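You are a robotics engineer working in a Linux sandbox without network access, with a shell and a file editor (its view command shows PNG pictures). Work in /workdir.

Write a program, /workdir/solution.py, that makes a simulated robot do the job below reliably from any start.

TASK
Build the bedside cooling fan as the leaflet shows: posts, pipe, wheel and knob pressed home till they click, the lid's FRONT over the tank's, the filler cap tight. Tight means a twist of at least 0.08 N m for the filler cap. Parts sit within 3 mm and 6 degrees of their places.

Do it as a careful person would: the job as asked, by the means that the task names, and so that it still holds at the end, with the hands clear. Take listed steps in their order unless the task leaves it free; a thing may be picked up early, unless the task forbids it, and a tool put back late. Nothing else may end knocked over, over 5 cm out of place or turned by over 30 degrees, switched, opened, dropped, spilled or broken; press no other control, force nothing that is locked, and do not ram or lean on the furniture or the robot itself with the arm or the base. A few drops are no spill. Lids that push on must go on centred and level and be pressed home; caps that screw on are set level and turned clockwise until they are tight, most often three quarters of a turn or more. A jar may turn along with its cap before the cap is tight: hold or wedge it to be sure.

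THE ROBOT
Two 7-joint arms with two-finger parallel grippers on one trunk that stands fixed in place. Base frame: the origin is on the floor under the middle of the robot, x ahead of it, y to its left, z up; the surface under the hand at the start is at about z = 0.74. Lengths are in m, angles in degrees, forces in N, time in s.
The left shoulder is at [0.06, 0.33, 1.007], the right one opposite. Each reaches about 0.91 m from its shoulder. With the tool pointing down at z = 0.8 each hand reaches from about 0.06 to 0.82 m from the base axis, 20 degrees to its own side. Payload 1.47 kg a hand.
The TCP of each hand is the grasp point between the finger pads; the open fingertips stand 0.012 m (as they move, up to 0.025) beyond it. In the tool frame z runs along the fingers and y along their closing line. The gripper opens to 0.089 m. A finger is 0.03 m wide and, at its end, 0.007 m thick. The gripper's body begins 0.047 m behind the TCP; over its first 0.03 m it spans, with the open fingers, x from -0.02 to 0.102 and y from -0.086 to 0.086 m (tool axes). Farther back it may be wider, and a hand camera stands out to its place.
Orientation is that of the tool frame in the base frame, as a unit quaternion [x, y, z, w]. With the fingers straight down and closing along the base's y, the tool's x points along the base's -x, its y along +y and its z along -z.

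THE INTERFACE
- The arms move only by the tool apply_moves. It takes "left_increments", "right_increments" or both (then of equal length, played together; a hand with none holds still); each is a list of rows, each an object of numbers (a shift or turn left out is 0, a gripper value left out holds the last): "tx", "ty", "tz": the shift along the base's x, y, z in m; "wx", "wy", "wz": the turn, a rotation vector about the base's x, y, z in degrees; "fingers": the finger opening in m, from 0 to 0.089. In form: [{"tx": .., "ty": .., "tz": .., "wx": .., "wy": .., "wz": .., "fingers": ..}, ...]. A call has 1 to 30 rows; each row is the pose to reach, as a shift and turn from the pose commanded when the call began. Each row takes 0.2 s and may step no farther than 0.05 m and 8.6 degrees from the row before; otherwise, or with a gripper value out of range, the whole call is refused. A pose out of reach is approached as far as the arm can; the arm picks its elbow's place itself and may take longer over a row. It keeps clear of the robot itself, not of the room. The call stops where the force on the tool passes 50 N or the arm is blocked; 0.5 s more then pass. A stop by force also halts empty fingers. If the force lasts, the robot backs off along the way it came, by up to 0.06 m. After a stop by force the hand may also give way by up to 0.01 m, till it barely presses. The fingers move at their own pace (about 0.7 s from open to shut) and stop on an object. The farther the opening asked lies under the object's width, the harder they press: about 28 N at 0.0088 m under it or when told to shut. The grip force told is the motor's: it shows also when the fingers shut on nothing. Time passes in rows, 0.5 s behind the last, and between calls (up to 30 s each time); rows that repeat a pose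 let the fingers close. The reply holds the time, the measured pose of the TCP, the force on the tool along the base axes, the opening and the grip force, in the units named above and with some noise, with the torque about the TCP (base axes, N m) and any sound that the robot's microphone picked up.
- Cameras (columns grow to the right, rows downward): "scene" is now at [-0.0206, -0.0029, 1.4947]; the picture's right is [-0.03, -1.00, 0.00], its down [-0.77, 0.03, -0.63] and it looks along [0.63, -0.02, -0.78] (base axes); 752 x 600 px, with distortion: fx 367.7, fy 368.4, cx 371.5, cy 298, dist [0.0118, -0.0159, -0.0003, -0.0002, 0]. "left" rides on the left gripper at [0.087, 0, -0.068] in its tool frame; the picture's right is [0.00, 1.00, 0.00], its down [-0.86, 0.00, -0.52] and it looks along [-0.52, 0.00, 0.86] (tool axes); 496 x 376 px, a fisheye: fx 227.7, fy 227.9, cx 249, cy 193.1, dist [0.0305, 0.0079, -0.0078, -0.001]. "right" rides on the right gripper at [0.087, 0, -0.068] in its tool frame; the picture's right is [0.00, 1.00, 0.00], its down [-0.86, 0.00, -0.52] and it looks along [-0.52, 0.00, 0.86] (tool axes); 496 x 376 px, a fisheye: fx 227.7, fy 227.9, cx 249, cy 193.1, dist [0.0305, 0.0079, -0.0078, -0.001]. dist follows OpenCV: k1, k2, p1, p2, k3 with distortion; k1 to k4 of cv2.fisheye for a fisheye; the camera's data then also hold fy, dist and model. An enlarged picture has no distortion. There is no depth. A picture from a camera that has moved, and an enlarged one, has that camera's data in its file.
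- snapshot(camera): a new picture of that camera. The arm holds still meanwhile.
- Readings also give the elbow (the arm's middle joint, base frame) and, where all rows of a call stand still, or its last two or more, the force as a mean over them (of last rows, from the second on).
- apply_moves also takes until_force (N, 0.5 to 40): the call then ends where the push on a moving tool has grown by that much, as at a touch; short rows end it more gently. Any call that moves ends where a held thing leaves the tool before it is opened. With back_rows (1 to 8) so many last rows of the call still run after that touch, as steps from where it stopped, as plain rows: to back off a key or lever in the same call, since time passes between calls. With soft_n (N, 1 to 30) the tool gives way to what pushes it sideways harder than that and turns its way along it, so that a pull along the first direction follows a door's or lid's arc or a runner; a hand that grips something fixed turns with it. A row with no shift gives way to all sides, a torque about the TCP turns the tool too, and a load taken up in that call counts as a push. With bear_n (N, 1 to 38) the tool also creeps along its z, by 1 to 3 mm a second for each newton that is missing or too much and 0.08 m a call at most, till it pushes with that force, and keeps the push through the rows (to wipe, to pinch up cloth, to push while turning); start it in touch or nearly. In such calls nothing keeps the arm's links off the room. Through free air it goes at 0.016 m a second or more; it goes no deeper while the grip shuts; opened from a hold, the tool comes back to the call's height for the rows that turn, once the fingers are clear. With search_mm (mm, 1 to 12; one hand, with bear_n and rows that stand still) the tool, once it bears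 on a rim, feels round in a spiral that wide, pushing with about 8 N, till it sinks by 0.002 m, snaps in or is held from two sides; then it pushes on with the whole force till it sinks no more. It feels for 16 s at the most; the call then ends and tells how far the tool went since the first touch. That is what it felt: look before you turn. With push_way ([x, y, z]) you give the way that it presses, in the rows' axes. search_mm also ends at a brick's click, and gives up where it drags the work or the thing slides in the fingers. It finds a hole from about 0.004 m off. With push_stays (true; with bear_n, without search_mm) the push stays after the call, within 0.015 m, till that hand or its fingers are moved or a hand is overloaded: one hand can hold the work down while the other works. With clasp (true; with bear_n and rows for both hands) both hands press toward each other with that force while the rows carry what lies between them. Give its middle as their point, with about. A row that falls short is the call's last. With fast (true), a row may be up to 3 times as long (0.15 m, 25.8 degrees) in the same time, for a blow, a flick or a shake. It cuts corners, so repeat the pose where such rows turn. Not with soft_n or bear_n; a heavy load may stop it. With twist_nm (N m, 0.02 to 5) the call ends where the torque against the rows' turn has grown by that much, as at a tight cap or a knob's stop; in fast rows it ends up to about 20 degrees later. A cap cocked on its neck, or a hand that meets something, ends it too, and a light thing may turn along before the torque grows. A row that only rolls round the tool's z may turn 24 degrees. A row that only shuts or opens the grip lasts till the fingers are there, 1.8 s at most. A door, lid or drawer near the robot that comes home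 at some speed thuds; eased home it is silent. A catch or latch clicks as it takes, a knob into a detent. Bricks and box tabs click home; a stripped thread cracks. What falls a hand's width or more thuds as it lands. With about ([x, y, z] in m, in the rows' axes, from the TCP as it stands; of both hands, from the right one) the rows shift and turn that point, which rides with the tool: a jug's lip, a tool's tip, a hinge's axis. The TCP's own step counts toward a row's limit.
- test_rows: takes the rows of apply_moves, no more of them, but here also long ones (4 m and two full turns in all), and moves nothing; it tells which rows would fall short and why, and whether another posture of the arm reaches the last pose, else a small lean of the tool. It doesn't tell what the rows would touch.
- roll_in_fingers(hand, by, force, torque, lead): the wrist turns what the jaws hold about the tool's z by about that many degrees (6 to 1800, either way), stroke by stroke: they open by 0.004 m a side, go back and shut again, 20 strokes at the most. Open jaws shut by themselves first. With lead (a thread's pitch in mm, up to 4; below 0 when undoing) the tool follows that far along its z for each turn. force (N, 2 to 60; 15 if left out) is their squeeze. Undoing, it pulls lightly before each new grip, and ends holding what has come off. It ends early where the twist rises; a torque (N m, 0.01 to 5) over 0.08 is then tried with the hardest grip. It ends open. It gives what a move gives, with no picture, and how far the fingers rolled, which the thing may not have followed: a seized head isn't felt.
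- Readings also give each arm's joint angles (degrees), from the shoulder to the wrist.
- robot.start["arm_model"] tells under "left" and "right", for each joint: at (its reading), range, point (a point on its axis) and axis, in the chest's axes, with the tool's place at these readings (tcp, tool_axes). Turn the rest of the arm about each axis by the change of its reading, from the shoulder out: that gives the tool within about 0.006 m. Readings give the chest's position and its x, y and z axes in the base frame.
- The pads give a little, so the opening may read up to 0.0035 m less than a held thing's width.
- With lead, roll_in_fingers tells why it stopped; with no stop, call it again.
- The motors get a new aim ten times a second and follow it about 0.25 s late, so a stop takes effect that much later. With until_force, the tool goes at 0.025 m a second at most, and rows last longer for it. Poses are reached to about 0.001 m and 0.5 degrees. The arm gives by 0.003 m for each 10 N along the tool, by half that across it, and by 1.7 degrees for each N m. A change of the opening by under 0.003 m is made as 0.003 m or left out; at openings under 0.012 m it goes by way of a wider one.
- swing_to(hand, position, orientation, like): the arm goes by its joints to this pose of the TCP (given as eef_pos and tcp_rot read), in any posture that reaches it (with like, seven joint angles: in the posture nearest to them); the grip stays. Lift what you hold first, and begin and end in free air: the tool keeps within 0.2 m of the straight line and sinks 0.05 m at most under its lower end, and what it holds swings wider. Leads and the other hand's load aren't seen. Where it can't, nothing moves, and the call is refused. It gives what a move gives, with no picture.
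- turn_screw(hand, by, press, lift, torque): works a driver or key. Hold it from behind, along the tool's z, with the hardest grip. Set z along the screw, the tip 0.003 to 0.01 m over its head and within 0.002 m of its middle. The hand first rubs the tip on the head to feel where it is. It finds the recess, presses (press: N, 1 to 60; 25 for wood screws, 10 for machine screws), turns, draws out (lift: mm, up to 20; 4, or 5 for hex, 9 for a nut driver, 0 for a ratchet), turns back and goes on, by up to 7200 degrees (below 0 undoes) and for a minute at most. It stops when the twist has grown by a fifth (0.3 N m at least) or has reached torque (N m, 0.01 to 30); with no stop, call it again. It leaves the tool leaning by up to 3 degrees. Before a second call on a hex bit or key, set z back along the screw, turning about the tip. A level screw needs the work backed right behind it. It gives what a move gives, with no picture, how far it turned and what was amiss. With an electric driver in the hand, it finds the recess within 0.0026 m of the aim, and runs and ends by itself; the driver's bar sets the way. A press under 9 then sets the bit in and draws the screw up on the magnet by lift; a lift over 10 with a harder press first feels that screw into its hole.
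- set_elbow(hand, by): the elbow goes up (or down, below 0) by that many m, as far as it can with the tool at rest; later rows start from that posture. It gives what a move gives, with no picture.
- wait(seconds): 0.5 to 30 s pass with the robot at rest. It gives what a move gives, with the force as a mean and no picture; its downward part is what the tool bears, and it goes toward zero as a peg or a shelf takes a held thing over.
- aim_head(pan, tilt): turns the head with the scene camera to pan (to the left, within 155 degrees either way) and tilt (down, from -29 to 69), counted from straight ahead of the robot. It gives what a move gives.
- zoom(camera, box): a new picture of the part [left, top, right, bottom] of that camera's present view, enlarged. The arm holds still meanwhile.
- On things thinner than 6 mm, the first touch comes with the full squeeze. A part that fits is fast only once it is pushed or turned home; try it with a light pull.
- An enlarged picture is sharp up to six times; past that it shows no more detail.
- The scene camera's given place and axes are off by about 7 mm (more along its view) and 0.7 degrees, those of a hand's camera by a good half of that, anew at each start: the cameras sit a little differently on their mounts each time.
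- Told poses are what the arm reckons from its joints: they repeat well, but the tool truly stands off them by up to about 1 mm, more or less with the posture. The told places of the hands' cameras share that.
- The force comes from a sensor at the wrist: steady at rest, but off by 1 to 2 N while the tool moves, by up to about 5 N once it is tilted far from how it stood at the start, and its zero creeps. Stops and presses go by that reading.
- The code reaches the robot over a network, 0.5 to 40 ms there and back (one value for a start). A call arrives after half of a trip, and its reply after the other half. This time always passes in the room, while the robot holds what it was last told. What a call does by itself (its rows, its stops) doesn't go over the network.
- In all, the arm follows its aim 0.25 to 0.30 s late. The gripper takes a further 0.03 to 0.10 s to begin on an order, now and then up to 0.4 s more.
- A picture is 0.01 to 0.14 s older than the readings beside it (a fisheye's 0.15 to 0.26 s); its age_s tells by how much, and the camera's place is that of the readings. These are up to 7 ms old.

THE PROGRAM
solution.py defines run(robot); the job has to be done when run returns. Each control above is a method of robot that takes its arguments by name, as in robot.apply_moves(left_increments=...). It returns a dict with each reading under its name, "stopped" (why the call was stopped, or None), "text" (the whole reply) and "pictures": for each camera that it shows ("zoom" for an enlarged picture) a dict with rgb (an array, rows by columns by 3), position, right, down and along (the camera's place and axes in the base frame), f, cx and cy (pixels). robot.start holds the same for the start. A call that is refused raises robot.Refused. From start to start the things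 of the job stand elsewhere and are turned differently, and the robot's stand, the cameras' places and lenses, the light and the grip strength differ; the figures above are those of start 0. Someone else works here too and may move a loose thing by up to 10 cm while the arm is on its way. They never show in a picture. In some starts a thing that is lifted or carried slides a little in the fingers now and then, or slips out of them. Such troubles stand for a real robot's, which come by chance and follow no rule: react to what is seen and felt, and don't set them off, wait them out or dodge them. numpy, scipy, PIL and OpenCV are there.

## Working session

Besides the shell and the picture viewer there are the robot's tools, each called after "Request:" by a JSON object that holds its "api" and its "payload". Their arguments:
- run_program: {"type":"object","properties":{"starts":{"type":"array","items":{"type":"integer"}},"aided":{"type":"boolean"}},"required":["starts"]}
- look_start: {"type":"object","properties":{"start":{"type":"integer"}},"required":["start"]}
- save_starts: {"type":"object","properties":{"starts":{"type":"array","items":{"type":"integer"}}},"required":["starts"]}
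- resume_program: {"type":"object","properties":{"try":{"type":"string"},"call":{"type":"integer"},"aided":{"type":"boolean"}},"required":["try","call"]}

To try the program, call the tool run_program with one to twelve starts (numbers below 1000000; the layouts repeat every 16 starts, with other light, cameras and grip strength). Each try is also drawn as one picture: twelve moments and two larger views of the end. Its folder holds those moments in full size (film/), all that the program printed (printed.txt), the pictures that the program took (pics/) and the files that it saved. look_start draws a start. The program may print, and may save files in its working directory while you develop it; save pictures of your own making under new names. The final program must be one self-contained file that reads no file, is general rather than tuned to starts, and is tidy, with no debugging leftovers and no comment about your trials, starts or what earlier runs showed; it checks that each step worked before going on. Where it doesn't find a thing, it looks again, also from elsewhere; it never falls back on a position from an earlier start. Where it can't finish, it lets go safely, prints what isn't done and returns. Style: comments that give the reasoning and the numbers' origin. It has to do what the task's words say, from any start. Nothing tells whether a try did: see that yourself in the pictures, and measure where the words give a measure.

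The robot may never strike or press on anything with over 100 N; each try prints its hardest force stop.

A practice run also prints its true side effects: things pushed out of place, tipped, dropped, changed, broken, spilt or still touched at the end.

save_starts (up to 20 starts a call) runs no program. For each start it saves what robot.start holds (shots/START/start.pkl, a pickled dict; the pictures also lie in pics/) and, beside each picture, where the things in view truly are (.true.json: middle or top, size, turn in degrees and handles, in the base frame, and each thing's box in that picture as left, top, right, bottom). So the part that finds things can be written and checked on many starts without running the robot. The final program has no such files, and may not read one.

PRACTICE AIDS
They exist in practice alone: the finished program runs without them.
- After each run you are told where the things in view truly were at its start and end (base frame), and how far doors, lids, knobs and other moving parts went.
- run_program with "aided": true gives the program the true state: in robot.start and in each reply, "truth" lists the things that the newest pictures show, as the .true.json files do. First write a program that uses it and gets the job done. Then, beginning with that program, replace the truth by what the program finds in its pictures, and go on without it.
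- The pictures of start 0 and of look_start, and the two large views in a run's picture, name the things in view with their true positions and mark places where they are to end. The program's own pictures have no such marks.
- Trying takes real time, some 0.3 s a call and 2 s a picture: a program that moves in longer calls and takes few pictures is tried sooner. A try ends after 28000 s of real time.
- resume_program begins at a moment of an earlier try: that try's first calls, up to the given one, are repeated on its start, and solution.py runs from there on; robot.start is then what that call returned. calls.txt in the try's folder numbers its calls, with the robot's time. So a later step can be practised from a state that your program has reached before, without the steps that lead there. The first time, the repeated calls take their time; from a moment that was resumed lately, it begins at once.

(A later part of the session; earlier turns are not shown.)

```bash
cd /workdir && cat src/h_bench.py src/z_dev.py build.sh tools/ov.sh tools/lg.sh tools/env.py tools/sub.py
```

```text
# ---------------------------------------------------------------------------------------------
# What is where
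# ---------------------------------------------------------------------------------------------

# A model that lies on its thing has a likeness of 0.65 to 0.9; on other things it stays under 0.5.
SEEN, SURE = 0.52, 0.68
# The colours of the table and of the tank's rim as shares of the lid's white.
WOOD, RIM_BLUE = (0.52, 0.39, 0.31), (0.55, 0.79, 1.01)
# How far a pose may be off (mm, degrees) for a thing that stands on the table or in a guide.
ON_TABLE, IN_GUIDE = (4, 4, 0.7, 0.2, 0.2, 2), (2, 2, 1.5, 1.5, 1.5, 1.5)
AT_REST = (0.7, 0.7, 0.4, 0.1, 0.1, 0.4)  # measured before: only the arm's own errors are new


def yaws(reach, step):
    return [yaw * Z for yaw in spread(reach, step)]


def levelled(thing):
    """The thing set squarely on the table, if it was seen about so."""
    if tilt_of(thing.pose) > 3 or abs(thing.pose[2, 3] - TABLE) > 0.01:
        return thing
    return thing.at(upright(*thing.pose[:2, 3], yaw=yaw_of(thing.pose)))


def surroundings(thing, margin):
    return (thing.corners[:, None] + lattice((-margin, margin), (-margin, margin))).reshape(-1, 3)


def measure(views, thing, others):
    """The thing as close views show it, if it is within 25 mm of where it was thought to be."""
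    stands, height = tilt_of(thing.pose) < 5, thing.pose[2, 3] - TABLE
    if not stands:  # it may lie on a rack, whose model is only a rough block
        others = [piece for piece in pieces_of(others) if "rack" not in piece.name]
    spins = yaws(0 if stands and thing.shape.drums[0] else 6, 3)
    found = locate(views, thing, others, (25, 25, 0), ON_TABLE, spins=spins)[0]
    found = found.at(shift(z=(thing.pose - found.pose)[2, 3]) @ found.pose)
    if stands and thing.name in FLAT:  # a slot lets it lean, but only sideways
        found, likeness = locate(views, found, others, (4, 5, 0), (2, 2, 0.4, 2, 0.1, 1),
                                 found.pose @ shift(*thing.shape.middle), spread(3, 1)[:, None] * X)
    elif stands and height < 0.01 and thing.name != "pipe":  # the pipe may stand on its peg
        found, likeness = locate(views, found, others, (4, 4, 0), (2, 2, 0.3, 0.1, 0.1, 2))
    else:
        found, likeness = locate(views, found, others, (5, 5, 6), (2, 2, 2, 2, 2, 2),
                                 spins=lattice(spread(2, 2), spread(2, 2)))
    return found if likeness > SEEN else None


class Bench:
    """The robot's arms, and all things on the table as they were last seen."""

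    def __init__(self, robot):
        self.robot = robot
        self.arms = [Arm(robot, "left"), Arm(robot, "right")]
        kit = [part("leaflet"), part("tank"), part("lid"), *RACKS, *map(part, (
            "basket", "float", "knob", "cap", "wheel", "motor", "pump", "pipe"))]
        self.order = [thing.name for thing in kit] + ["pad", "panel", "grille", "post"]
        self.things, self.missing = {}, {thing.name: thing for thing in kit}
        self.table, self.scene_correction = None, np.eye(4)

    @property
    def tank(self):
        return self.things["tank"]

    def note(self, thing):
        self.things[thing.name] = thing
        self.missing.pop(thing.name, None)

    def besides(self, *names):
        return [thing for name, thing in self.things.items() if name not in names]

    def use(self, arm):
        """The arms don't avoid each other, so only one is over the table at a time."""
        for other in self.arms:
            if other is not arm:
                other.park(self.besides())
        return arm

    def scene(self):
        """The whole table from the head, with both arms out of the way."""
        self.use(None)
        picture = self.robot.start["pictures"]["scene"]
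        wide, tiles = View(picture, camera_pose(picture), 1), []
        for y in (0.45, -0.45, 0):
            pixels = wide.project(lattice((0.32, 0.97), (y - 0.26, y + 0.26), (TABLE, TABLE + 0.08)))
            box = np.clip([pixels.min(0), pixels.max(0)], 0, wide.size).astype(int)
            tiles.append(self.robot.zoom(camera="scene", box=box.ravel().tolist())["pictures"]["zoom"])
        picture = stitch(tiles)
        view = View(picture, self.scene_correction @ camera_pose(picture), 1)
        view.white = view.median(lattice(0.65 + spread(0.2, 0.02), spread(0.5, 0.02), [TABLE])) / WOOD
        return view

    def survey(self):
        """Finds every thing anew, the large and plain ones first so that they mislead no search."""
        view = self.scene()
        self.table = Table(view)
        known, self.things = self.things, {}
        self.missing.update(known)
        for name in (name for name in self.order if name in self.missing):
            thing, likeness = self.missing[name], 0
            if "rack" in name and not thing.load:  # too dull to be found, and needed no more
                self.note(thing)
                continue
            if name in known:
                thing, likeness = locate([view], thing, self.besides(), (12, 12, 0), ON_TABLE)
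            self.seek(view, thing, likeness)

    def seek(self, view, thing, likeness=0):
        """Notes the thing where the view shows it best, if it beats its present likeness."""
        pose = thing.pose
        for rests in rests_of(thing):
            if likeness < SURE or thing.name == "pipe":
                better, found = find(view, thing, self.besides(thing.name), rests, self.table)
                if better > likeness:
                    likeness, pose = better, found
        if likeness > SEEN:
            self.note(levelled(thing.at(pose)))

    def vantage(self, arm, point, twist=0, lean=0, back=(0.03, 0, 0.17)):
        """A free pose in reach from which the hand's camera faces the point."""
        place = arm.polar(shift(*point) @ DOWN)[:3]
        tools = np.array([shift(z=rise) @ arm.from_polar(*place, 0, -lean - more, twist)
                          @ shift(*-np.array(back))
                          for rise in (0, 0.03, 0.07) for more in range(0, 50, 5)])
        good = ((arm.posture(tools)[2] < 0.9)
                & (arm.room(tools, hand_balls(0.089), self.besides()) > 0.9))
        if not good.any():
            raise Trouble(f"the {arm.side} hand has nowhere to look from")
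        return tools[good.argmax()]

    def require(self, name):
        """Looks for a missing thing again: from the head, then from above with both hands."""
        if name in self.missing:
            self.survey()
        for y, x in itertools.product((0.1, 0.4, -0.1, -0.4), (0.55, 0.75)):
            if name in self.missing:
                arm, spot = self.use(self.arms[y < 0]), np.array([x, y, TABLE])
                arm.travel(self.vantage(arm, spot, 0, 15, (-0.05, 0, 0.3)), self.besides(), 0.089)
                self.seek(arm.look(spot + lattice((-0.2, 0.2), (-0.22, 0.22))), self.missing[name])
        if name in self.missing:
            raise Trouble(f"the {name} is nowhere to be seen")

    def calibrate(self, arm):
        """Finds how the hand's camera sits on its mount, from five views of the tank's rim."""
        views, sightings = [], []
        for twist, lean, back in ((0, 35, (0, 0, 0.17)), (-80, 5, (0, -0.04, 0.16)),
                                  (0, 5, (0.05, 0.06, 0.16)), (0, 5, (0.05, -0.06, 0.16)),
                                  (80, 5, (0, 0.04, 0.16))):
            goal = self.vantage(self.use(arm), carry(self.tank.pose, RIM * MM * Z), twist, lean, back)
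            arm.travel(goal, self.besides(), 0.089)
            view = arm.look(carry(self.tank.pose, lattice((-0.11, 0.11), (-0.11, 0.11), [0.04])))
            tank = locate([view], self.tank, [], (40, 40, 10), IN_GUIDE, spins=yaws(3, 3))[0]
            tank, likeness = locate([view], tank, [], (6, 6, 8), (3, 3, 4, 1, 1, 1))
            if likeness < SEEN:
                raise Trouble("the tank is not where it was")
            self.note(tank.at(upright(*tank.pose[:2, 3], yaw=yaw_of(tank.pose))))
            points, normals = view.visible_edges(tank, self.besides("tank"))
            pixels, local = view.project(points), carry(tank.inward, points)
            gaps, clear = view.nearest_edges(pixels, normals, 2)
            rim = (clear > 0.2) & (abs(local[:, :2]).max(1) > 0.083) & (local[:, 2] > 0.03)
            views.append(view)
            sightings.append((view.pose, local[rim], (pixels + normals * gaps[:, None])[rim],
                              normals[rim]))
            arm.white = view.median(carry(tank.pose, frame(76, 76, RIM)[:, :3])) / RIM_BLUE

        def unpack(x):
            return shift(*x[:3] * MM) @ turn(x[3:6]), moved(self.tank.pose, x[6:9] * MM, x[9] * Z)

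        def misses(x):
            correction, pose = unpack(x)
            rows = [[5 * x[8]]]  # the table's height is known, the camera's along the tool hardly
            for view, (told, local, pixels, normals) in zip(views, sightings):
                view.pose = told @ correction
                rows.append(((view.project(carry(pose, local)) - pixels) * normals).sum(1))
            return np.hstack(rows)

        result = least_squares(misses, least_squares(misses, np.zeros(10)).x, loss="soft_l1")
        if np.quantile(abs(result.fun), 0.8) > 0.8:  # pixels; a tank at rest gives about 0.3
            raise Trouble("the views of the tank disagree")
        arm.correction, pose = unpack(result.x)
        self.note(self.tank.at(pose))

    def prepare(self):
        """Finds the kit, and brings all three cameras into line with the arms."""
        self.require("tank")
        if all(arm.correction is not None for arm in self.arms):
            return
        for arm in self.arms:
            if arm.correction is None:
                self.calibrate(arm)
        seen, likeness = locate([self.scene()], self.tank, [], (40, 40, 0), ON_TABLE, spins=yaws(2, 2))
        if likeness > SEEN:
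            self.scene_correction = self.tank.pose @ levelled(seen).inward
            for thing in self.besides("tank"):
                self.note(levelled(thing.at(self.scene_correction @ thing.pose)))




# ======== DEV ONLY ========
import time as _time, pickle as _pickle, traceback as _tb
np.set_printoptions(precision=2, suppress=True, linewidth=220)
_LOG=open('log.txt','w'); _S=dict(clock=0,n=0,calls=0,zooms=0,t0=_time.time()); _OUT=[]
def DEV(*a): print('%6.1f c%d'%(_S['clock'],_S['calls']),*['%.2f'%v if isinstance(v,float) else v for v in a],file=_LOG,flush=True)
def _draw(view,thing,others,text):
    im=np.ascontiguousarray(view.rgb[...,::-1])
    pts,_=view.visible_edges(thing,others)
    for u in view.project(pts): cv2.circle(im,tuple(np.rint(u*16).astype(int).tolist()),10,(255,0,255),-1,cv2.LINE_AA,4)
    if im.shape[1]>800:
        c=np.clip(view.project(thing.middle).astype(int)-248,0,view.size-496); im=im[c[1]:c[1]+496,c[0]:c[0]+496].copy()
    cv2.putText(im,text,(3,16),0,0.55,(0,255,255),1); return im
_locate=locate
def locate(views,thing,others,reach,freedom,axes=None,spins=((0,0,0),)):
    t0=_time.time(); r,l=_locate(views,thing,others,reach,freedom,axes,spins); _S['n']+=1
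    R=np.eye(3) if axes is None else axes[:3,:3]
    DEV('  locate#%d'%_S['n'],thing.name,reach,'L',float(l),views[-1].likeness(r,others,np.zeros((1,3)),MM)[:,0],'d',(r.middle-thing.middle)@R/MM,turn_between(thing.pose,r.pose)@R,'at',r.pose[:3,3]/MM,'%.1fs'%(_time.time()-t0))
    cv2.imwrite('v%03d_%s.jpg'%(_S['n'],thing.name.replace(' ','')),np.hstack([_draw(v,r,others,'%d %s %.2f'%(_S['n'],thing.name,l))[:490] for v in views]),[1,85])
    _pickle.dump(dict(n=_S['n'],call=_S['calls'],views=[_venc(v) for v in views],thing=_enc(thing),others=[_enc(o) for o in others],args=(reach,freedom,axes,spins),result=r.pose,L=l),_FITS); _FITS.flush()
    return r,l
_FITS=open('fits.pkl','wb')
def _venc(v): return dict(k=getattr(v,'k',None),pose=v.pose,white=v.white,truth=getattr(v,'truth',None),tool=v.in_front[0].pose if v.in_front else None,opening=getattr(v,'opening',0),side=getattr(v,'side',''))
_look=Arm.look
def _l(self,*a,**k):
    v=_look(self,*a,**k); v.k=_S['zooms']-1; v.truth=_S.get('truth'); v.opening=self.opening; v.side=self.side; return v
Arm.look=_l
_find=find
def find(view,thing,others,rests,table):
    l,p=_find(view,thing,others,rests,table); DEV('  find',thing.name,len(rests),float(l),p[:3,3]/MM); return l,p
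def _wrap(cls,name,show):
    f=getattr(cls,name)
    def g(self,*a,**k):
        show(self,*a,**k); return f(self,*a,**k)
    setattr(cls,name,g)
def _enc(t): return (t.name,t.pose.tolist(),[_enc(l) for l in t.load])
def _dec(e): return Thing(e[0],SHAPES[e[0]],np.array(e[1]),tuple(map(_dec,e[2])))
def _mark(s,st):
    k=next(i for i,x in enumerate(STEPS) if x is st); DEV('=== STEP',k,st.name,'real %.0f'%(_time.time()-_S['t0']))
    if s.table is None: return
    pics={c:{a:(b.shape if a=='rgb' else np.array(b).tolist()) for a,b in p.items()} for c,p in s.robot.start['pictures'].items()}
    open('state%02d.txt'%k,'w').write(repr(dict(calls=_S['calls'],things=[_enc(t) for t in s.things.values()],missing=[_enc(t) for t in s.missing.values()],table=s.table.sides.tolist(),sc=s.scene_correction.tolist(),arms=[(a.correction.tolist(),a.white.tolist(),a.parked) for a in s.arms],pics=pics)))
_wrap(Job,'carry_out',_mark)
_STATE=None; _init=Job.__init__
def _i(s,robot):
    _init(s,robot)
    if _STATE:
        S=_STATE; s.things={e[0]:_dec(e) for e in S['things']}; s.missing={e[0]:_dec(e) for e in S['missing']}
        s.table=Table.__new__(Table); s.table.sides=np.array(S['table']); s.scene_correction=np.array(S['sc']); _S['calls']=S['calls']
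        for a,(c,w,p) in zip(s.arms,S['arms']): a.correction,a.white,a.parked=np.array(c),np.array(w),p
        robot.start['pictures']={c:{a:(np.zeros(b,np.uint8) if a=='rgb' else b) for a,b in p.items()} for c,p in S['pics'].items()}
Job.__init__=_i
_wrap(Job,'take',lambda s,p,t,o:DEV('take',t.name,p.arm.side,'merit',float(p.merit),'lean',float(np.degrees(np.arctan2(p.grip[2,0],-p.grip[2,2]))),p.grip[:3,3]/MM))
for _n in('survey','calibrate','deliver','put_down','draw_tank_near','confirm','back_off'): _wrap(Job,_n,lambda s,*a,_n=_n,**k:DEV(_n))
_deliver=Job.deliver
def _d(self,step):
    _S['step']=step; return _deliver(self,step)
Job.deliver=_d
_wrap(Job,'let_go',lambda s,arm:DEV('let_go',arm.held.name,'foot in seat',(inverse(s.seat(_S['step']))@arm.pose@arm.held.pose)[:3,3]/MM if 'step' in _S and 'tank' in s.things else '',arm.sounds))
_wrap(Arm,'press',lambda s,f,t,*a:DEV('press',f,t/MM))
_wrap(Trouble,'__init__',lambda s,*a:DEV('!!! TROUBLE',*a))
class _Robot:
    def __init__(s,r): s.r=r; s.start=r.start; s.Refused=r.Refused
    def __getattr__(s,name):
        def f(**k):
            try: r=getattr(s.r,name)(**k)
            except s.r.Refused as e: DEV('!!! REFUSED',name,e); raise
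            _S['calls']+=1; _S['clock']=r.get('clock',_S['clock'])
            h=k.get('hand') or next((x[:-11] for x in k if x.endswith('_increments')),None)
            extra={a:b for a,b in r.items() if not a.startswith(('left_','right_','chest','head','left joints','right joints','stopped','stops so')) and a not in('text','truth','pictures','clock')}
            if h and h+'_eef_pos' in r:
                DEV('    .',name[:5],h[0],len(k.get(h+'_increments',[])),'u' if 'until_force' in k else '',np.array(r[h+'_eef_pos'])*1e3,'F',r[h+'_contact_force'],'T',r[h+'_wrist_torque'],'w',r[h+'_width']*1e3,'J',np.rint(r[h+'_joint angles']).astype(int),(r['stopped'] or '')[8:110].replace('the force on the tool changed by as much as was asked','TOUCH').split(';')[0],extra or '')
            elif extra and name!='zoom': DEV('    .',name,extra)
            if name=='zoom': _S['zooms']+=1; _S['truth']=r.get('truth')
            if r.get('truth') and name=='zoom': DEV('    truth',[(t['name'].split()[-1],*[round(c*1e3) for c in t['centre']],t['yaw'],t['tilt']) for t in r['truth']])
            return r
        return f
_run=run
def run(robot):
    try: _run(_Robot(robot))
    except Exception: DEV(_tb.format_exc()); print(_tb.format_exc()[-600:])
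    DEV('END real %.0f'%(_time.time()-_S['t0']))
#!/bin/bash
# build.sh [dev [extra python]] | resume RUN STEP [extra] : concatenates src -> solution.py
cd /workdir
if [ "$1" = dev ]; then cat src/[a-z]_*.py > solution.py; echo "$2" >> solution.py
elif [ "$1" = resume ]; then cat src/[a-z]_*.py > solution.py; f=runs/$2/state$(printf %02d $3).txt; echo "_STATE=$(cat $f)" >> solution.py; echo "$4" >> solution.py; head -c 16 $f; echo
else cat src/[a-y]_*.py | grep -v 'DEV(' > solution.py; fi
python3 -m py_compile solution.py && wc -l solution.py
#!/bin/bash
# ov.sh run : overview
for d in /workdir/runs/$1*; do echo "## $d"; grep -E "STEP|!!!|take |feel |let_go|confirm [a-z]|END|draw_tank|put_down|Error" $d/log.txt | sed -E 's/ +/ /g; s/\[ /[/g; s/ \]/]/g' | cut -c1-150 | awk '/STEP/{printf "\n"} {printf "%s | ", $0}' | sed -E 's/\| +[0-9.]+ c/| c/g; s/foot in seat //g; s/=== STEP//g'; echo; done
#!/bin/bash
# lg.sh run from_call to_call [v]: log lines between two call numbers; v = with calls
f=$(ls -d /workdir/runs/$1*)/log.txt
awk -v a=$2 -v b=$3 '{c=substr($2,2)+0; if(c>=a&&c<=b)print}' $f | grep -v '  truth \[' | { if [ -z "$4" ]; then grep -v ' c[0-9]*     \.'; else sed -E 's/ J \[[^]]*\]//; s/\. apply//'; fi; } | sed -E 's/ +/ /g; s/\[ /[/g; s/ \]/]/g' | cut -c1-190
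"""exec the src files for offline work"""
import glob, pickle, time, sys
for _f in sorted(glob.glob('/workdir/src/[a-y]_*.py')): exec(compile(open(_f).read(),_f,'exec'))
np.set_printoptions(precision=2, suppress=True, linewidth=200)
def draw(view,things,others=(),k=1,crop=None,size=None,text=''):
    im=np.ascontiguousarray(view.rgb[...,::-1]); lo=np.zeros(2)
    if crop is not None:
        p=view.project(np.vstack([t.corners for t in things])); c=(p.min(0)+p.max(0))/2; h=(p.max(0)-p.min(0)).max()/2*crop
        k=size/(2*h); lo=c-h; im=cv2.warpAffine(im,np.array([[k,0,-lo[0]*k],[0,k,-lo[1]*k]]),(size,size),flags=cv2.INTER_CUBIC)
    elif k!=1: im=cv2.warpAffine(im,np.array([[k,0,0.],[0,k,0]]),tuple((view.size*k).astype(int)),flags=cv2.INTER_CUBIC)
    for t in things:
        pts,_=view.visible_edges(t,[o for o in list(things)+list(others) if o is not t])
        for u in (view.project(pts)-lo)*k: cv2.circle(im,tuple(np.rint(u*16).astype(int)),12,(255,0,255),-1,cv2.LINE_AA,4)
    cv2.putText(im,text,(3,13),0,0.42,(0,255,255),1)
    return im
def sheet(ims,cols,name='tmp/a.png'):
    h=max(i.shape[0] for i in ims); w=max(i.shape[1] for i in ims); M=np.zeros((-(-len(ims)//cols)*h,cols*w,3),np.uint8)
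    for k,i in enumerate(ims): M[k//cols*h:k//cols*h+i.shape[0],k%cols*w:k%cols*w+i.shape[1]]=i
    cv2.imwrite('/workdir/'+name,M)
def from_truth(t):
    n=t['name'].split()[-1]; s=SHAPES[n]; P=upright(*t['centre'],t['yaw'])
    return Thing(n,s,P@shift(z=-s.height/2))
import json
def dec(e): return Thing(e[0],SHAPES[e[0]],np.array(e[1]),tuple(map(dec,e[2])))
def load_view(run,e):
    f=sorted(glob.glob(f'/workdir/runs/{run}/pics/*_zoom.png'),key=lambda s:int(s.split('/')[-1].split('_')[0]))[e['k']]
    p=json.load(open(f[:-3]+'json')); p['rgb']=cv2.imread(f)[...,::-1].copy()
    v=View(p,e['pose'],e['white'],[Thing('fingers',finger_shape(e['opening']),e['tool'])] if e['tool'] is not None else ()); v.truth=e['truth']; v.tool=e['tool']; v.side=e['side']; v.opening=e['opening']; return v
def load_fits(run):
    f=open(f'/workdir/runs/{run}/fits.pkl','rb'); out=[]
    while True:
        try: out.append(pickle.load(f))
        except EOFError: return out
def sub(f,*pairs):
    s=open('/workdir/src/'+f).read()
    for a,b in zip(pairs[::2],pairs[1::2]):
        assert a in s,(f,a); s=s.replace(a,b)
    open('/workdir/src/'+f,'w').write(s)
def between(f,a,b,new):
    s=open('/workdir/src/'+f).read(); i=s.index(a); j=s.index(b,i+1) if b else len(s)
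    open('/workdir/src/'+f,'w').write(s[:i]+new+s[j:])
```

```bash
cd /workdir && tools/ov.sh 015
```

```text
## /workdir/runs/015_start17

 0.0 c0  0 basket real 0 | c50 take basket left merit 1.93 lean 5.00 [-1.79 0. 51.48] | c68 feel 0 [0. 0. 0.] high 0.06 | c68 let_go basket [0.38 -0.27 0.06]  | c73 confirm basket [0.18 -0.29 0.05] [-0. 0. -0.]  | 
 149.5 c73  1 pump real 168 | c76 take pump left merit 1.94 lean 5.00 [-1.65 0. 62.89] | c96 feel 0 [0. 0. 0.] high -0.43 | c96 let_go pump [-0.13 0.14 -0.43]  | c101 confirm pump [0.38 0.43 -0.25] [0.13 -0.07 0.]  | 
 187.2 c101  2 float real 205 | c104 take float left merit 1.93 lean 5.00 [-1.65 0. 31.86] | c122 feel 0 [0. 0. 0.] high 3.37 | c122 let_go float [-0.52 0.25 3.37]  | c127 confirm float [0.05 0.36 0.02] [-0.02 0.18 0.]  | 
 223.2 c127  3 motor real 242 | c133 take motor right merit 1.84 lean 10.00 [-3.49 0. 49.77] | c154 feel 0 [0. 0. 0.] high 1.73 | c157 let_go motor [0.99 -0.67 1.71]  | c162 confirm motor [-1.22 -0.05 1.19] [0.28 0.72 -0.]  | 
 279.6 c162  4 pipe real 297 | c172 take pipe left merit 1.30 lean 75.00 [-19.92 0. 57.34] | c193 feel 0 [0. 0. 0.] high 0.15 | c199 let_go pipe [-0.52 1.54 -2.3] snap | 
 343.6 c201  5 wheel real 360 | c204 take wheel left merit 1.79 lean 15.00 [-3.76 0. 67.04] | c224 feel 0 [0. 0. 0.] high 0.68 | c230 let_go wheel [-0.77 1.29 -8.18] snap | 
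 388.3 c232  6 pad real 414 | c232 draw_tank_near | c242 take tank left merit 0.21 lean 5.00 [75.5 18.33 52.07] | c248 let_go tank snap | c262 take pad left merit 1.97 lean 0.00 [0. 0. 135.08] | c283 feel 0 [0. -0. 0.] high -0.29 | c283 let_go pad [-0.25 0.34 -0.29]  | c291 confirm pad [-0.78 0.6 0.04] [0.3 0.02 -0.01]  | 
 497.8 c291  7 pad real 540 | c297 take pad left merit 1.99 lean 0.00 [0. 0. 135.08] | c323 feel 0 [0. 0. 0.] high -0.55 | c323 let_go pad [0.15 -0.3 -0.55]  | c331 confirm pad [-0.46 0.37 -0.05] [0.6 -0.01 -0.13]  | 
 556.0 c331  8 pad real 608 | c337 take pad left merit 1.99 lean 0.00 [0. 0. 135.08] | c361 feel 0 [0. 0. 0.] high -0.70 | c361 let_go pad [0.66 0.46 -0.7]  | c369 confirm pad [0.39 -0.21 -0.1] [-0.89 -0.03 0.03]  | 
 612.4 c369  9 post real 664 | c372 take post left merit 1.67 lean 5.00 [2.94 0. 136.09] | c394 feel 0 [0. 0. 0.] high 0.86 | c400 let_go post [1.4 0. -0.46] snap | 
 662.9 c402  10 post real 724 | c405 take post left merit 1.77 lean 0.00 [4. 0. 135.09] | c429 feel 0 [0. 0. 0.] high 1.54 | c434 let_go post [0.28 0.97 0.01] snap | 
 712.7 c436  11 post real 780 | c439 take post left merit 1.99 lean 0.00 [0. 0. 135.09] | c461 feel 0 [0. 0. 0.] high 1.15 | c465 let_go post [0.83 -0.06 -0.15] snap | 
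 761.5 c467  12 post real 835 | c470 take post left merit 1.99 lean 0.00 [0. 0. 135.09] | c490 feel 0 [0. 0. 0.] high 0.91 | c494 let_go post [0.53 0.18 -0.49] snap | 
 809.8 c496  13 panel real 894 | c502 take panel left merit 1.77 lean 0.00 [0. 0. 127.67] | c527 feel 0 [0. -0. 0.] high 11.11 | c532 let_go panel [-1.02 -0.33 3.41]  | c540 confirm panel [-0. -1.32 0.04] [0.09 -0. 0.03]  | 
 874.9 c540  14 panel real 971 | c546 take panel left merit 1.78 lean 0.00 [0. 0. 127.67] | c573 feel 0 [0. 0. 0.] high 5.59 | c573 let_go panel [-0.1 -0.37 5.59]  | c581 confirm panel [-10.95 0.54 -0.06] [0.29 0.02 -0.1]  | c581 !!! TROUBLE it does not sit right | c588 !!! TROUBLE no grip suits both its place and its seat | c591 draw_tank_near | c594 !!! TROUBLE no grip suits both its place and its seat | c597 draw_tank_near | c600 !!! TROUBLE no grip suits both its place and its seat | c603 draw_tank_near | c606 !!! TROUBLE no grip suits both its place and its seat | c609 draw_tank_near | c612 !!! TROUBLE no grip suits both its place and its seat | c612 END real 1081 | 
## /workdir/runs/015_start20

 0.0 c0  0 basket real 0 | c50 take basket left merit 1.80 lean 15.00 [-5.85 0. 52.85] | c74 feel 0 [0. 0. 0.] high -0.31 | c74 let_go basket [0.38 0.39 -0.31]  | c79 confirm basket [0.27 -0.2 0.03] [-0. 0.01 0.]  | 
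 151.1 c79  1 pump real 173 | c85 take pump right merit 1.62 lean 26.00 [-10.16 0. 64.83] | c104 feel 0 [0. 0. 0.] high -0.83 | c104 let_go pump [-0.08 0.14 -0.77]  | c109 confirm pump [0.36 -0.65 1.52] [-0.52 0.27 -0.01]  | 
 202.1 c109  2 float real 217 | c116 take float left merit 1.83 lean 15.00 [-5.43 0. 33.28] | c133 feel 0 [0. 0. 0.] high 3.01 | c133 let_go float [-0.5 -0.29 2.99]  | c138 confirm float [0.44 0.47 0.69] [-0.04 0.21 0.]  | 
 253.8 c138  3 motor real 265 | c141 take motor left merit 1.94 lean 5.00 [-1.66 0. 48.96] | c162 feel 0 [0. 0. 0.] high 1.93 | c165 let_go motor [-0.09 -0.75 1.95]  | c170 confirm motor [-1.25 0.11 1.3] [-0.1 0.82 0.]  | 
 293.0 c170  4 pipe real 307 | c180 take pipe right merit 1.63 lean 58.00 [-20.25 0. 64.65] | c199 feel 0 [0. 0. 0.] high -0.28 | c204 let_go pipe [-1.29 -0.92 -1.59] snap | 
 351.9 c206  5 wheel real 366 | c209 take wheel right merit 1.74 lean 20.00 [-5.31 0. 67.6] | c227 feel 0 [0. 0. 0.] high 0.15 | c232 let_go wheel [-0.54 -0.77 -0.9] snap | 
 393.1 c234  6 pad real 415 | c234 draw_tank_near | c244 take tank right merit 0.11 lean 5.00 [75.5 18.33 52.07] | c250 let_go tank snap | c264 take pad left merit 1.54 lean 15.00 [-3.67 0. 137.7] | c287 feel 0 [0. -0. 0.] high -0.80 | c287 let_go pad [0.16 -0.43 -0.8]  | c295 confirm pad [0.71 -0.17 -0.22] [0.68 0.05 0.16]  | 
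 496.8 c295  7 pad real 533 | c301 take pad left merit 1.62 lean 15.00 [-3.67 0. 137.7] | c325 feel 0 [0. 0. 0.] high -0.41 | c325 let_go pad [0.03 -0.24 -0.41]  | c333 confirm pad [0.21 -0.38 -0.15] [0.24 0.04 -0.01]  | 
 551.9 c333  8 pad real 595 | c339 take pad left merit 1.81 lean 15.00 [-3.67 0. 137.7] | c361 feel 0 [0. 0. -0.] high -0.52 | c361 let_go pad [0.28 -0.32 -0.51]  | c369 confirm pad [0.37 0.6 -0.14] [0.6 0.02 0.2]  | 
 605.0 c369  9 post real 653 | c375 take post right merit 1.57 lean 26.00 [-11.17 0. 138.7] | c398 feel 0 [0. 0. 0.] high 0.31 | c403 let_go post [0.11 0.1 -0.9] snap | 
 666.1 c405  10 post real 719 | c411 take post left merit 1.69 lean 5.00 [2.94 0. 136.09] | c434 feel 0 [0. 0. 0.] high 0.61 | c438 let_go post [0.19 0.89 -0.51] snap | 
 725.4 c440  11 post real 784 | c443 take post left merit 1.97 lean 0.00 [0. 0. 135.09] | c465 feel 0 [0. 0. 0.] high 0.96 | c470 let_go post [0.53 0.64 -0.83] snap | 
 775.7 c472  12 post real 839 | c475 take post left merit 1.99 lean 0.00 [0. 0. 135.09] | c500 feel 0 [0. 0. 0.] high 0.97 | c503 let_go post [-0.2 0.05 -0.43] snap | 
 824.8 c505  13 panel real 896 | c511 take panel left merit 1.56 lean 15.00 [-5.12 0. 130.1] | c535 feel 0 [0. -0. 0.] high 5.62 | c535 let_go panel [0.73 -0.11 5.61]  | c543 confirm panel [-0. -0.48 -0.02] [0.07 0. -0.13]  | 
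 882.3 c543  14 panel real 956 | c549 take panel left merit 1.72 lean 5.00 [-1.54 0. 128.65] | c571 feel 0 [0. 0. 0.] high 6.10 | c571 let_go panel [0.65 -0.07 6.1]  | c579 confirm panel [-12.8 -0.84 0.01] [-0.7 -0.01 -0.06]  | c579 !!! TROUBLE it does not sit right | c586 !!! TROUBLE no grip suits both its place and its seat | c589 draw_tank_near | c592 !!! TROUBLE no grip suits both its place and its seat | c595 draw_tank_near | c598 !!! TROUBLE no grip suits both its place and its seat | c601 draw_tank_near | c604 !!! TROUBLE no grip suits both its place and its seat | c607 draw_tank_near | c610 !!! TROUBLE no grip suits both its place and its seat | c610 END real 1082 | 
## /workdir/runs/015_start25

 0.0 c0  0 basket real 0 | c50 take basket left merit 1.83 lean 10.00 [-3.75 0. 52.27] | c69 feel 0 [0. 0. 0.] high -0.11 | c69 let_go basket [0.54 0.11 -0.11]  | c74 confirm basket [0.43 -0.26 0.] [-0. -0. 0.]  | 
 149.0 c74  1 pump real 170 | c77 take pump left merit 1.89 lean 10.00 [-3.47 0. 63.7] | c99 feel 0 [0. 0. 0.] high -0.63 | c99 let_go pump [-0.03 -0.34 -0.63]  | c104 confirm pump [0.45 -0.3 -0.34] [0.03 -0.19 0.]  | 
 189.0 c104  2 float real 209 | c111 take float right merit 1.83 lean 10.00 [-3.47 0. 32.67] | c129 feel 0 [0. 0. 0.] high 2.15 | c129 let_go float [0.21 0.27 2.13]  | c134 confirm float [0.25 -0.01 0.7] [0.23 -0. 0.]  | 
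 238.6 c134  3 motor real 253 | c141 take motor left merit 1.95 lean 0.00 [0. 0. 47.99] | c159 feel 0 [0. 0. 0.] high 2.05 | c163 let_go motor [-0.38 -0.23 1.66]  | c168 confirm motor [-0.88 -0.18 1.14] [-0.15 0.75 0.]  | 
 292.8 c168  4 pipe real 303 | c178 take pipe right merit 1.60 lean 66.00 [-20.46 0. 61.11] | c200 feel 0 [0. 0. 0.] high 0.28 | c205 let_go pipe [-0.99 -0.87 -0.95] snap | 
 356.2 c207  5 wheel real 365 | c210 take wheel right merit 1.88 lean 10.00 [-2.35 0. 66.31] | c231 feel 0 [0. 0. 0.] high 0.76 | c237 let_go wheel [-0.25 -1.33 -8.32]  | 
 417.9 c250  6 pad real 441 | c250 draw_tank_near | c260 take tank right merit 0.21 lean 5.00 [75.5 18.33 52.07] | c268 let_go tank snap | c282 take pad left merit 1.98 lean 0.00 [0. 0. 135.08] | c306 feel 0 [0. -0. 0.] high 5.69 | c309 let_go pad [0.48 -0.21 5.89]  | c317 confirm pad [-1.29 0.18 -0.28] [0.44 0.09 -0.31]  | 
 526.3 c317  7 pad real 573 | c323 take pad left merit 1.93 lean 5.00 [-1.06 0. 136.08] | c346 feel 0 [0. 0. 0.] high -0.19 | c346 let_go pad [-0.37 0.05 -0.19]  | c354 confirm pad [-0.74 1.18 -0.18] [0.67 -0.07 -0.14]  | 
 580.2 c354  8 pad real 634 | c360 take pad left merit 1.86 lean 10.00 [-2.29 0. 136.96] | c383 feel 0 [0. 0. -0.] high -0.19 | c383 let_go pad [-0.34 -0.25 -0.2]  | c391 confirm pad [-0.25 -0.99 -0.24] [-0.94 -0.01 -0.19]  | 
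 635.2 c391  9 post real 693 | c394 take post left merit 1.69 lean 5.00 [2.94 0. 136.09] | c416 feel 0 [0. 0. 0.] high 1.16 | c421 let_go post [-0.23 0.38 -0.15] snap | 
 681.4 c423  10 post real 749 | c426 take post left merit 1.77 lean 0.00 [4. 0. 135.09] | c449 feel 0 [0. 0. 0.] high 1.30 | c453 let_go post [0.15 0.33 0.08] snap | 
 726.9 c455  11 post real 799 | c458 take post left merit 1.99 lean 0.00 [0. 0. 135.09] | c477 feel 0 [0. 0. 0.] high 1.13 | c481 let_go post [0.83 0.65 -0.06] snap | 
 770.6 c483  12 post real 848 | c486 take post left merit 2.00 lean 0.00 [0. 0. 135.09] | c509 feel 0 [0. 0. 0.] high 0.98 | c514 let_go post [0.83 0.37 -0.42] snap | 
 820.0 c516  13 panel real 905 | c522 take panel left merit 1.77 lean 0.00 [0. 0. 127.67] | c548 feel 0 [0. -0. 0.] high 6.45 | c548 let_go panel [-0.49 0.1 6.46]  | c556 confirm panel [-0. -0.35 0.02] [0.08 -0. -0.02]  | 
 879.3 c556  14 panel real 974 | c562 take panel left merit 1.77 lean 0.00 [0. 0. 127.67] | c583 feel 0 [0. 0. 0.] high 6.65 | c583 let_go panel [-0.07 -0.05 6.65]  | c591 confirm panel [-12.98 -0.72 0.01] [-0.94 0.03 -0.16]  | c591 !!! TROUBLE it does not sit right | c598 !!! TROUBLE no grip suits both its place and its seat | c601 draw_tank_near | c604 !!! TROUBLE no grip suits both its place and its seat | c607 draw_tank_near | c610 !!! TROUBLE no grip suits both its place and its seat | c613 draw_tank_near | c616 !!! TROUBLE no grip suits both its place and its seat | c619 draw_tank_near | c622 !!! TROUBLE no grip suits both its place and its seat | c622 END real 1078 | 
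## /workdir/runs/015_start28

 0.0 c0  0 basket real 0 | c50 take basket left merit 1.94 lean 0.00 [0. 0. 50.52] | c74 feel 0 [0. 0. 0.] high 0.24 | c74 let_go basket [0.06 0.48 0.24]  | c79 confirm basket [0.24 -0.07 0.02] [-0. -0. -0.]  | 
 152.3 c79  1 pump real 171 | c82 take pump left merit 1.94 lean 5.00 [-1.65 0. 62.89] | c102 feel 0 [0. 0. 0.] high -0.20 | c102 let_go pump [0.27 0.12 -0.2]  | c107 confirm pump [0.64 0.1 0.03] [-0.09 -0.07 -0.]  | 
 190.4 c107  2 float real 209 | c113 take float right merit 1.88 lean 5.00 [-1.65 0. 31.86] | c132 feel 0 [0. 0. 0.] high 3.14 | c132 let_go float [0.53 0.23 3.13]  | c137 confirm float [0.18 -0.26 1.02] [-0.21 0.24 -0.]  | 
 238.0 c137  3 motor real 251 | c143 take motor left merit 1.99 lean 0.00 [0. 0. 47.99] | c161 feel 0 [0. 0. 0.] high 1.60 | c164 let_go motor [-0.2 -0.58 1.9]  | c169 confirm motor [-1.2 0.2 1.12] [0.05 0.65 0.]  | 
 288.2 c169  4 pipe real 299 | c179 take pipe right merit 1.81 lean 58.00 [-20.25 0. 64.65] | c198 feel 0 [0. 0. 0.] high 0.92 | c204 let_go pipe [-0.75 -1.74 -0.19] snap | 
 344.4 c206  5 wheel real 353 | c209 take wheel right merit 1.85 lean 10.00 [-2.35 0. 66.31] | c230 feel 0 [0. 0. 0.] high 1.05 | c236 let_go wheel [-0.25 -2.16 -8.55]  | c252 !!! TROUBLE it did not click | c262 take wheel left merit 2.00 lean 0.00 [0. 0. 64.43] | c280 feel 0 [0. 0. 0.] high 1.00 | c285 let_go wheel [-2.11 -0.48 -5.19]  | 
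 486.5 c299  6 pad real 530 | c299 draw_tank_near | c308 take tank left merit 0.41 lean 10.00 [3.5 75.5 52.88] | c314 let_go tank snap | c328 take pad left merit 1.93 lean 0.00 [0. 0. 135.08] | c351 feel 0 [0. -0. 0.] high 0.31 | c351 let_go pad [-0.12 0.06 0.32]  | c359 confirm pad [0.29 1.09 -0.23] [0.59 -0.03 0.38]  | 
 585.6 c359  7 pad real 646 | c365 take pad left merit 1.96 lean 0.00 [0. 0. 135.08] | c392 feel 0 [0. 0. 0.] high -0.29 | c392 let_go pad [0.62 0.16 -0.29]  | c400 confirm pad [1.4 0.23 -0.26] [-0.08 -0.02 0.15]  | 
 643.2 c400  8 pad real 704 | c406 take pad left merit 2.00 lean 0.00 [0. 0. 135.08] | c433 feel 0 [0. 0. -0.] high -0.11 | c433 let_go pad [0.02 0.09 -0.11]  | c441 confirm pad [-0.32 0.13 -0.08] [-0.36 -0.03 0.18]  | 
 700.4 c441  9 post real 760 | c444 take post left merit 1.69 lean 10.00 [1.71 0. 136.97] | c463 feel 0 [0. 0. 0.] high 1.82 | c467 let_go post [0.32 1.15 0.31] snap | 
 744.2 c469  10 post real 812 | c472 take post left merit 1.77 lean 0.00 [4. 0. 135.09] | c492 feel 0 [0. 0. 0.] high 1.59 | c496 let_go post [-0.2 0.57 0.37] snap | 
 788.5 c498  11 post real 864 | c501 take post left merit 1.99 lean 0.00 [0. 0. 135.09] | c522 feel 0 [0. 0. 0.] high 0.93 | c527 let_go post [0.01 0.26 -0.17] snap | 
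 835.4 c529  12 post real 925 | c532 take post left merit 2.00 lean 0.00 [0. 0. 135.09] | c553 feel 0 [0. 0. 0.] high 0.79 | c556 let_go post [0.5 0.12 -0.31] snap | 
 881.8 c558  13 panel real 983 | c564 take panel left merit 1.76 lean 0.00 [0. 0. 127.67] | c586 feel 0 [0. -0. 0.] high 6.87 | c586 let_go panel [0. -0.02 6.87]  | c594 confirm panel [0. -0.17 -0.02] [0.08 0. -0.07]  | 
 938.0 c594  14 panel real 1048 | c600 take panel left merit 1.77 lean 0.00 [0. 0. 127.67] | c624 feel 0 [0. 0. 0.] high 5.49 | c624 let_go panel [-0.32 0.24 5.5]  | c632 confirm panel [9.77 -0.92 0.09] [-0.96 0.01 0.14]  | c632 !!! TROUBLE it does not sit right | c639 !!! TROUBLE no grip suits both its place and its seat | c642 draw_tank_near | c645 !!! TROUBLE no grip suits both its place and its seat | c648 draw_tank_near | c651 !!! TROUBLE no grip suits both its place and its seat | c654 draw_tank_near | c657 !!! TROUBLE no grip suits both its place and its seat | c660 draw_tank_near | c663 !!! TROUBLE no grip suits both its place and its seat | c663 END real 1151 | 
```

```bash
cd /workdir && tools/lg.sh 015_start28 228 300 v; ls runs/015_start28/ | grep panel | tail -12
```

```text
 376.2 c228 r 1 [565.4 109.5 895.2] F [-0.1, 0.1, -0.7] T [-0.02, -0.02, -0.01] w 58.00 
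 379.9 c229 r 17 u [565.4 109.8 877.] F [-0.2, -0.3, -0.1] T [0.06, -0.02, 0.0] w 58.00 in row 16 (right hand): TOUCH 
 381.1 c230 r 5 u [565.4 109.9 877.] F [0.0, -0.4, 0.2] T [0.04, 0.01, 0.0] w 58.00 in row 4 (right hand): TOUCH 
 381.1 c230 feel 0 [0. 0. 0.] high 1.05
 381.1 c230 press 38 6.50
 382.0 c231 r 2 [564.7 108.8 877.1] F [0.4, 0.5, 5.8] T [0.06, 0.01, -0.01] w 58.00 
 382.9 c232 r 2 [564.4 108.5 877.] F [0.8, 0.5, 11.7] T [0.07, 0.07, 0.01] w 58.00 
 383.9 c233 r 2 [564.4 108.5 876.8] F [0.6, 0.6, 17.6] T [0.02, 0.02, -0.01] w 58.00 
 384.8 c234 r 2 [564.1 108.5 872.3] F [1.4, 0.5, 18.1] T [0.11, -0.03, -0.01] w 58.00 
 385.7 c235 r 2 [563.4 107.6 867.2] F [2.6, 2.4, 16.5] T [0.02, -0.08, 0.01] w 58.00 
 386.9 c236 r 3 [564. 107.4 867.4] F [1.4, 0.8, 0.5] T [-0.01, -0.09, -0.01] w 58.00 
 386.9 c236 let_go wheel foot in seat [-0.25 -2.16 -8.55] 
 388.0 c237 r 1 [563.5 107.3 867.] F [0.1, -0.2, -0.3] T [0.04, 0.01, 0.0] w 62.80 
 389.5 c238 r 5 [558.6 101. 911.9] F [0.1, -0.3, -0.6] T [0.02, -0.01, 0.0] w 62.80 
 390.7 c239 r 3 [565.6 110.3 931.7] F [-0.1, 0.0, -0.2] T [0.0, -0.02, 0.0] w 42.80 
 391.6 c240 r 2 [565.7 108.2 914.3] F [0.1, -0.2, 0.1] T [0.03, 0.02, 0.0] w 42.80 
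 392.4 c241 r 1 [566.6 109.2 914.7] F [-0.1, 0.0, 0.0] T [-0.02, -0.01, 0.0] w 42.80 
 393.1 c242 r 1 [565.4 109.2 915.2] F [-0.1, 0.1, 0.1] T [-0.02, -0.01, 0.0] w 42.80 
 393.8 c243 r 1 [565.4 109.2 915.3] F [0.0, 0.2, 0.0] T [-0.03, 0.01, 0.0] w 42.80 
 396.3 c244 r 11 u [566.4 108.9 899.5] F [-0.2, -0.2, 0.4] T [-0.01, -0.01, 0.0] w 42.80 in row 10 (right hand): TOUCH 
 397.5 c245 r 3 u [566.1 108.8 899.4] F [-0.3, -0.1, 0.8] T [-0.02, 0.01, 0.0] w 42.80 in row 3 (right hand): TOUCH 
 397.5 c245 press 42 12.00
 398.4 c246 r 2 [565.4 108. 899.5] F [-0.1, 0.5, 7.2] T [-0.06, 0.04, 0.0] w 43.20 
 399.4 c247 r 2 [565.3 108.2 899.2] F [-0.3, 0.0, 13.0] T [-0.13, 0.12, -0.01] w 43.60 
 400.8 c248 r 2 [564.3 107.2 898.6] F [-1.7, -1.8, 18.5] T [-0.18, 0.21, -0.01] w 40.30 
 401.8 c249 r 2 [563.5 106.5 898.2] F [-1.5, -1.4, 24.1] T [-0.27, 0.22, -0.01] w 41.20 
 402.7 c250 r 2 [563.1 106.1 898.1] F [-0.2, -1.0, 30.3] T [-0.26, 0.36, 0.0] w 41.60 
 404.7 c251 r 2 [559.9 103.1 873.9] F [-0.2, 0.5, 3.3] T [0.05, -0.02, 0.0] w 47.20 in row 2 (right hand): the held thing left the tool 
 406.5 c252 r 4 [558.4 100.2 906.3] F [-0.2, 0.1, 0.2] T [-0.02, -0.02, 0.0] w 42.50 
 406.5 c252 !!! TROUBLE it did not click
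 406.5 c252 back_off
 408.1 c253 r 5 [554.6 97.3 956.4] F [0.1, 0.2, -0.1] T [-0.06, 0.02, -0.02] w 42.50 
 408.1 c253 survey
 412.2 c254 r 18 [556.3 -289.4 1100.4] F [0.3, 0.3, -0.1] T [-0.04, 0.04, 0.0] w 42.50 
 416.1 c255 r 17 [331.6 -559.1 1099.7] F [-0.3, 0.0, -0.4] T [0.0, -0.05, -0.01] w 42.50 
 419.5 c256 . swing r 0 [331.5 -557.8 1099.9] F [-0.5, 0.0, -0.2] T [-0.02, -0.07, 0.0] w 42.50 
 419.5 c259 locate#66 leaflet (12, 12, 0) L 0.79 [0.81 0.77] d [0.19 -0.01 -0.01] [-0. 0. 0.02] at [796.62 17.51 741.53] 0.3s
 419.5 c259 locate#67 tank (12, 12, 0) L 0.67 [0.67 0.66] d [1.46 -0.33 -0.49] [0. -0.06 0.2] at [595.09 103.58 739.74] 0.1s
 419.5 c259 find tank 60 0.68 [598.8 103.94 735.5]
 419.5 c259 locate#68 lid (12, 12, 0) L 0.87 [0.81 0.93] d [-0.01 -0.01 0.02] [-0.05 -0.03 0.17] at [639.47 -251.71 740.02] 0.0s
 419.5 c259 locate#69 post rack (12, 12, 0) L 0.82 [0.79 0.84] d [-4.06 -1.77 -0.33] [-0.25 -0.22 -0.69] at [518.91 385.56 739.65] 0.1s
 419.5 c259 locate#70 pad rack (12, 12, 0) L 0.82 [0.72 0.92] d [-1.24 -0.94 -0.25] [-0.07 -0.03 -0.45] at [634.38 477.99 739.75] 0.0s
 419.5 c259 locate#71 panel rack (12, 12, 0) L 0.71 [0.71 0.71] d [1.1 -0.13 -0.08] [-0.04 -0.01 0.49] at [680.98 300.9 739.92] 0.0s
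 419.5 c259 locate#72 knob (12, 12, 0) L 0.84 [0.77 0.91] d [0.37 -0.31 0.01] [0. 0. 0.] at [405.57 -301.57 740.01] 0.0s
 419.5 c259 locate#73 cap (12, 12, 0) L 0.86 [0.8 0.91] d [0.5 -0.26 0.01] [-0.01 -0.01 0.] at [510.15 -241.72 740.01] 0.0s
 419.5 c259 locate#74 wheel (12, 12, 0) L 0.76 [0.85 0.67] d [1.47 0.23 -0.11] [-0.04 0. -0.] at [568.82 110.66 810.13] 0.0s
 435.3 c260 l 30 [568.4 111. 944.8] F [-0.2, -0.2, 0.4] T [0.03, -0.03, 0.0] w 88.70 
 436.4 c262 locate#75 wheel (25, 25, 0) L 0.60 [0.85 0.36] d [-1.79 0.45 0.48] [-0. 0.03 -0.] at [567.01 111.1 810.61] 0.2s
 436.4 c262 locate#76 wheel (5, 5, 6) L 0.60 [0.85 0.36] d [0.08 -0.12 0.82] [-0.05 0.22 -0.] at [566.97 110.96 810.95] 0.7s
 436.4 c262 take wheel left merit 2.00 lean 0.00 [0. 0. 64.43]
 439.0 c263 l 3 [568.4 111.1 945.] F [-0.3, -0.2, 0.2] T [0.03, -0.04, 0.0] w 70.70 
 439.9 c264 l 2 [567.1 111.3 920.2] F [-0.1, 0.0, 0.5] T [0.01, -0.04, -0.01] w 70.70 
 442.8 c265 l 12 u [567.7 110.8 875.2] F [-0.2, -0.2, 0.7] T [0.06, -0.04, -0.01] w 70.70 
 443.6 c266 l 1 [567.2 111.3 875.4] F [0.2, -0.1, 0.3] T [0.03, 0.0, 0.01] w 70.70 
 445.0 c267 l 1 [567.3 111.3 875.6] F [0.1, 0.0, 0.5] T [0.0, 0.0, 0.0] w 57.60 
 446.6 c268 l 5 [566.8 111.5 916.] F [-0.3, 0.0, -0.2] T [0.0, -0.06, 0.0] w 57.60 
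 446.6 c268 deliver
 448.1 c269 l 5 [572.7 110.1 979.2] F [-0.1, -0.2, -0.1] T [0.03, -0.03, -0.01] w 57.60 
 449.2 c271 locate#77 wheel (0, 0, 12) L 0.67 [0.82 0.51] d [-0.21 -0.05 -0.04] [-0.22 0.19 -0.] at [573.04 110.21 914.71] 0.1s
 449.2 c271 locate#78 wheel (6, 0, 12) L 0.66 [0.82 0.51] d [-0.35 -0.08 0.02] [-0.28 0.32 0.] at [573.25 110.16 914.77] 0.2s
 450.7 c273 locate#79 tank (10, 10, 0) L 0.85 [0.78 0.92] d [-3.76 0.61 0.35] [-0. 0. 0.15] at [595.04 104.55 740.35] 0.2s
 451.6 c274 l 1 [568.2 111.1 979.7] F [0.1, -0.1, 0.0] T [0.01, 0.02, 0.01] w 57.60 
 456.2 c275 l 20 u [568.6 111.3 900.] F [0.0, -0.2, -0.2] T [0.04, -0.02, 0.0] w 57.60 
 457.3 c277 locate#80 tank (3, 3, 0) L 0.86 [0.8 0.93] d [-0.58 0.13 0.21] [0.01 -0.01 -0.12] at [594.46 104.68 740.21] 0.2s
 458.2 c278 l 1 [568. 111.8 894.] F [0.1, -0.4, -0.1] T [0.07, 0.0, 0.0] w 57.60 
 461.6 c279 l 17 u [568.9 111.6 875.7] F [-0.7, -0.2, 0.4] T [0.03, -0.03, 0.0] w 57.60 in row 14 (left hand): TOUCH 
 462.9 c280 l 5 u [568.6 111.5 875.6] F [-0.4, -0.3, 0.6] T [0.04, -0.05, 0.0] w 57.60 in row 4 (left hand): TOUCH 
 462.9 c280 feel 0 [0. 0. 0.] high 1.00
 462.9 c280 press 38 6.50
 463.8 c281 l 2 [568. 111.7 875.5] F [0.2, -0.3, 7.0] T [0.08, -0.02, 0.0] w 57.60 
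 464.7 c282 l 2 [567.9 111.5 875.4] F [-0.4, 0.1, 14.4] T [0.06, 0.03, 0.0] w 57.60 
 465.7 c283 l 2 [567.4 112. 874.9] F [1.2, -0.9, 19.1] T [0.01, -0.07, 0.0] w 57.60 
 466.6 c284 l 2 [566. 112.7 869.] F [2.4, -1.1, 17.7] T [0.0, -0.06, 0.01] w 57.20 
 467.7 c285 l 3 [565.9 112.4 869.4] F [0.4, -0.2, 0.7] T [0.03, -0.09, 0.0] w 57.20 
 467.7 c285 let_go wheel foot in seat [-2.11 -0.48 -5.19] 
 468.7 c286 l 1 [565.6 112.5 868.9] F [0.1, -0.3, 0.1] T [0.06, 0.0, -0.01] w 63.20 
 470.2 c287 l 5 [565.8 113. 914.4] F [-0.1, -0.4, 0.0] T [0.06, -0.03, -0.01] w 63.20 
 471.4 c288 l 3 [568.1 111.2 931.2] F [-0.2, 0.1, 0.0] T [-0.01, -0.03, 0.0] w 43.20 
 472.3 c289 l 2 [568.7 110.8 914.5] F [0.1, -0.4, 0.4] T [0.06, 0.0, 0.0] w 43.20 
 473.1 c290 l 1 [568.7 111.3 915.7] F [0.0, -0.2, 0.1] T [0.03, -0.02, -0.01] w 43.20 
 475.7 c291 l 11 u [568.2 110.5 898.4] F [-0.2, -0.4, 1.0] T [0.08, -0.01, -0.01] w 43.60 in row 11 (left hand): TOUCH 
 477.0 c292 l 3 u [568.3 111. 898.4] F [-0.1, -0.4, 0.9] T [0.07, -0.03, 0.0] w 43.20 in row 3 (left hand): TOUCH 
 477.0 c292 press 42 12.00
 477.9 c293 l 2 [567.7 111.1 898.2] F [-0.1, -0.4, 8.2] T [0.03, 0.05, -0.01] w 43.60 
 479.4 c294 l 2 [566.1 111.2 897.9] F [1.1, -1.2, 12.8] T [0.09, 0.06, -0.01] w 43.60 
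 481.0 c295 l 2 [566.2 110.9 898.8] F [0.0, -0.4, 20.4] T [0.22, 0.01, 0.04] w 35.60 
 482.5 c296 l 2 [565.7 111.5 897.3] F [-1.6, -1.3, 26.5] T [0.0, 0.11, -0.01] w 42.50 
 484.0 c297 l 2 [565.3 111.3 896.2] F [0.6, -1.4, 31.1] T [0.09, 0.28, -0.17] w 44.50 {'heard': 'snap'}
 485.2 c298 l 3 [565. 111.7 897.3] F [-0.2, -0.7, 2.8] T [0.1, 0.0, 0.0] w 43.20 in row 3 (left hand): the held thing left the tool 
 486.5 c299 l 4 [564.9 111.9 932.4] F [-0.2, -0.4, 0.0] T [0.05, -0.04, -0.01] w 43.20 
 486.5 c299 confirm
 486.5 c299 === STEP 6 pad real 530
 486.5 c299 draw_tank_near
 486.5 c299 survey
 493.1 c300 l 30 [331.5 558.5 1099.9] F [0.1, -0.1, 0.1] T [0.03, 0.0, 0.0] w 43.20 
v187_panelrack.jpg
v190_panel.jpg
v194_panelrack.jpg
v197_panel.jpg
v201_panelrack.jpg
v204_panel.jpg
v208_panelrack.jpg
v211_panel.jpg
v215_panelrack.jpg
v218_panel.jpg
v222_panelrack.jpg
v225_panel.jpg
```

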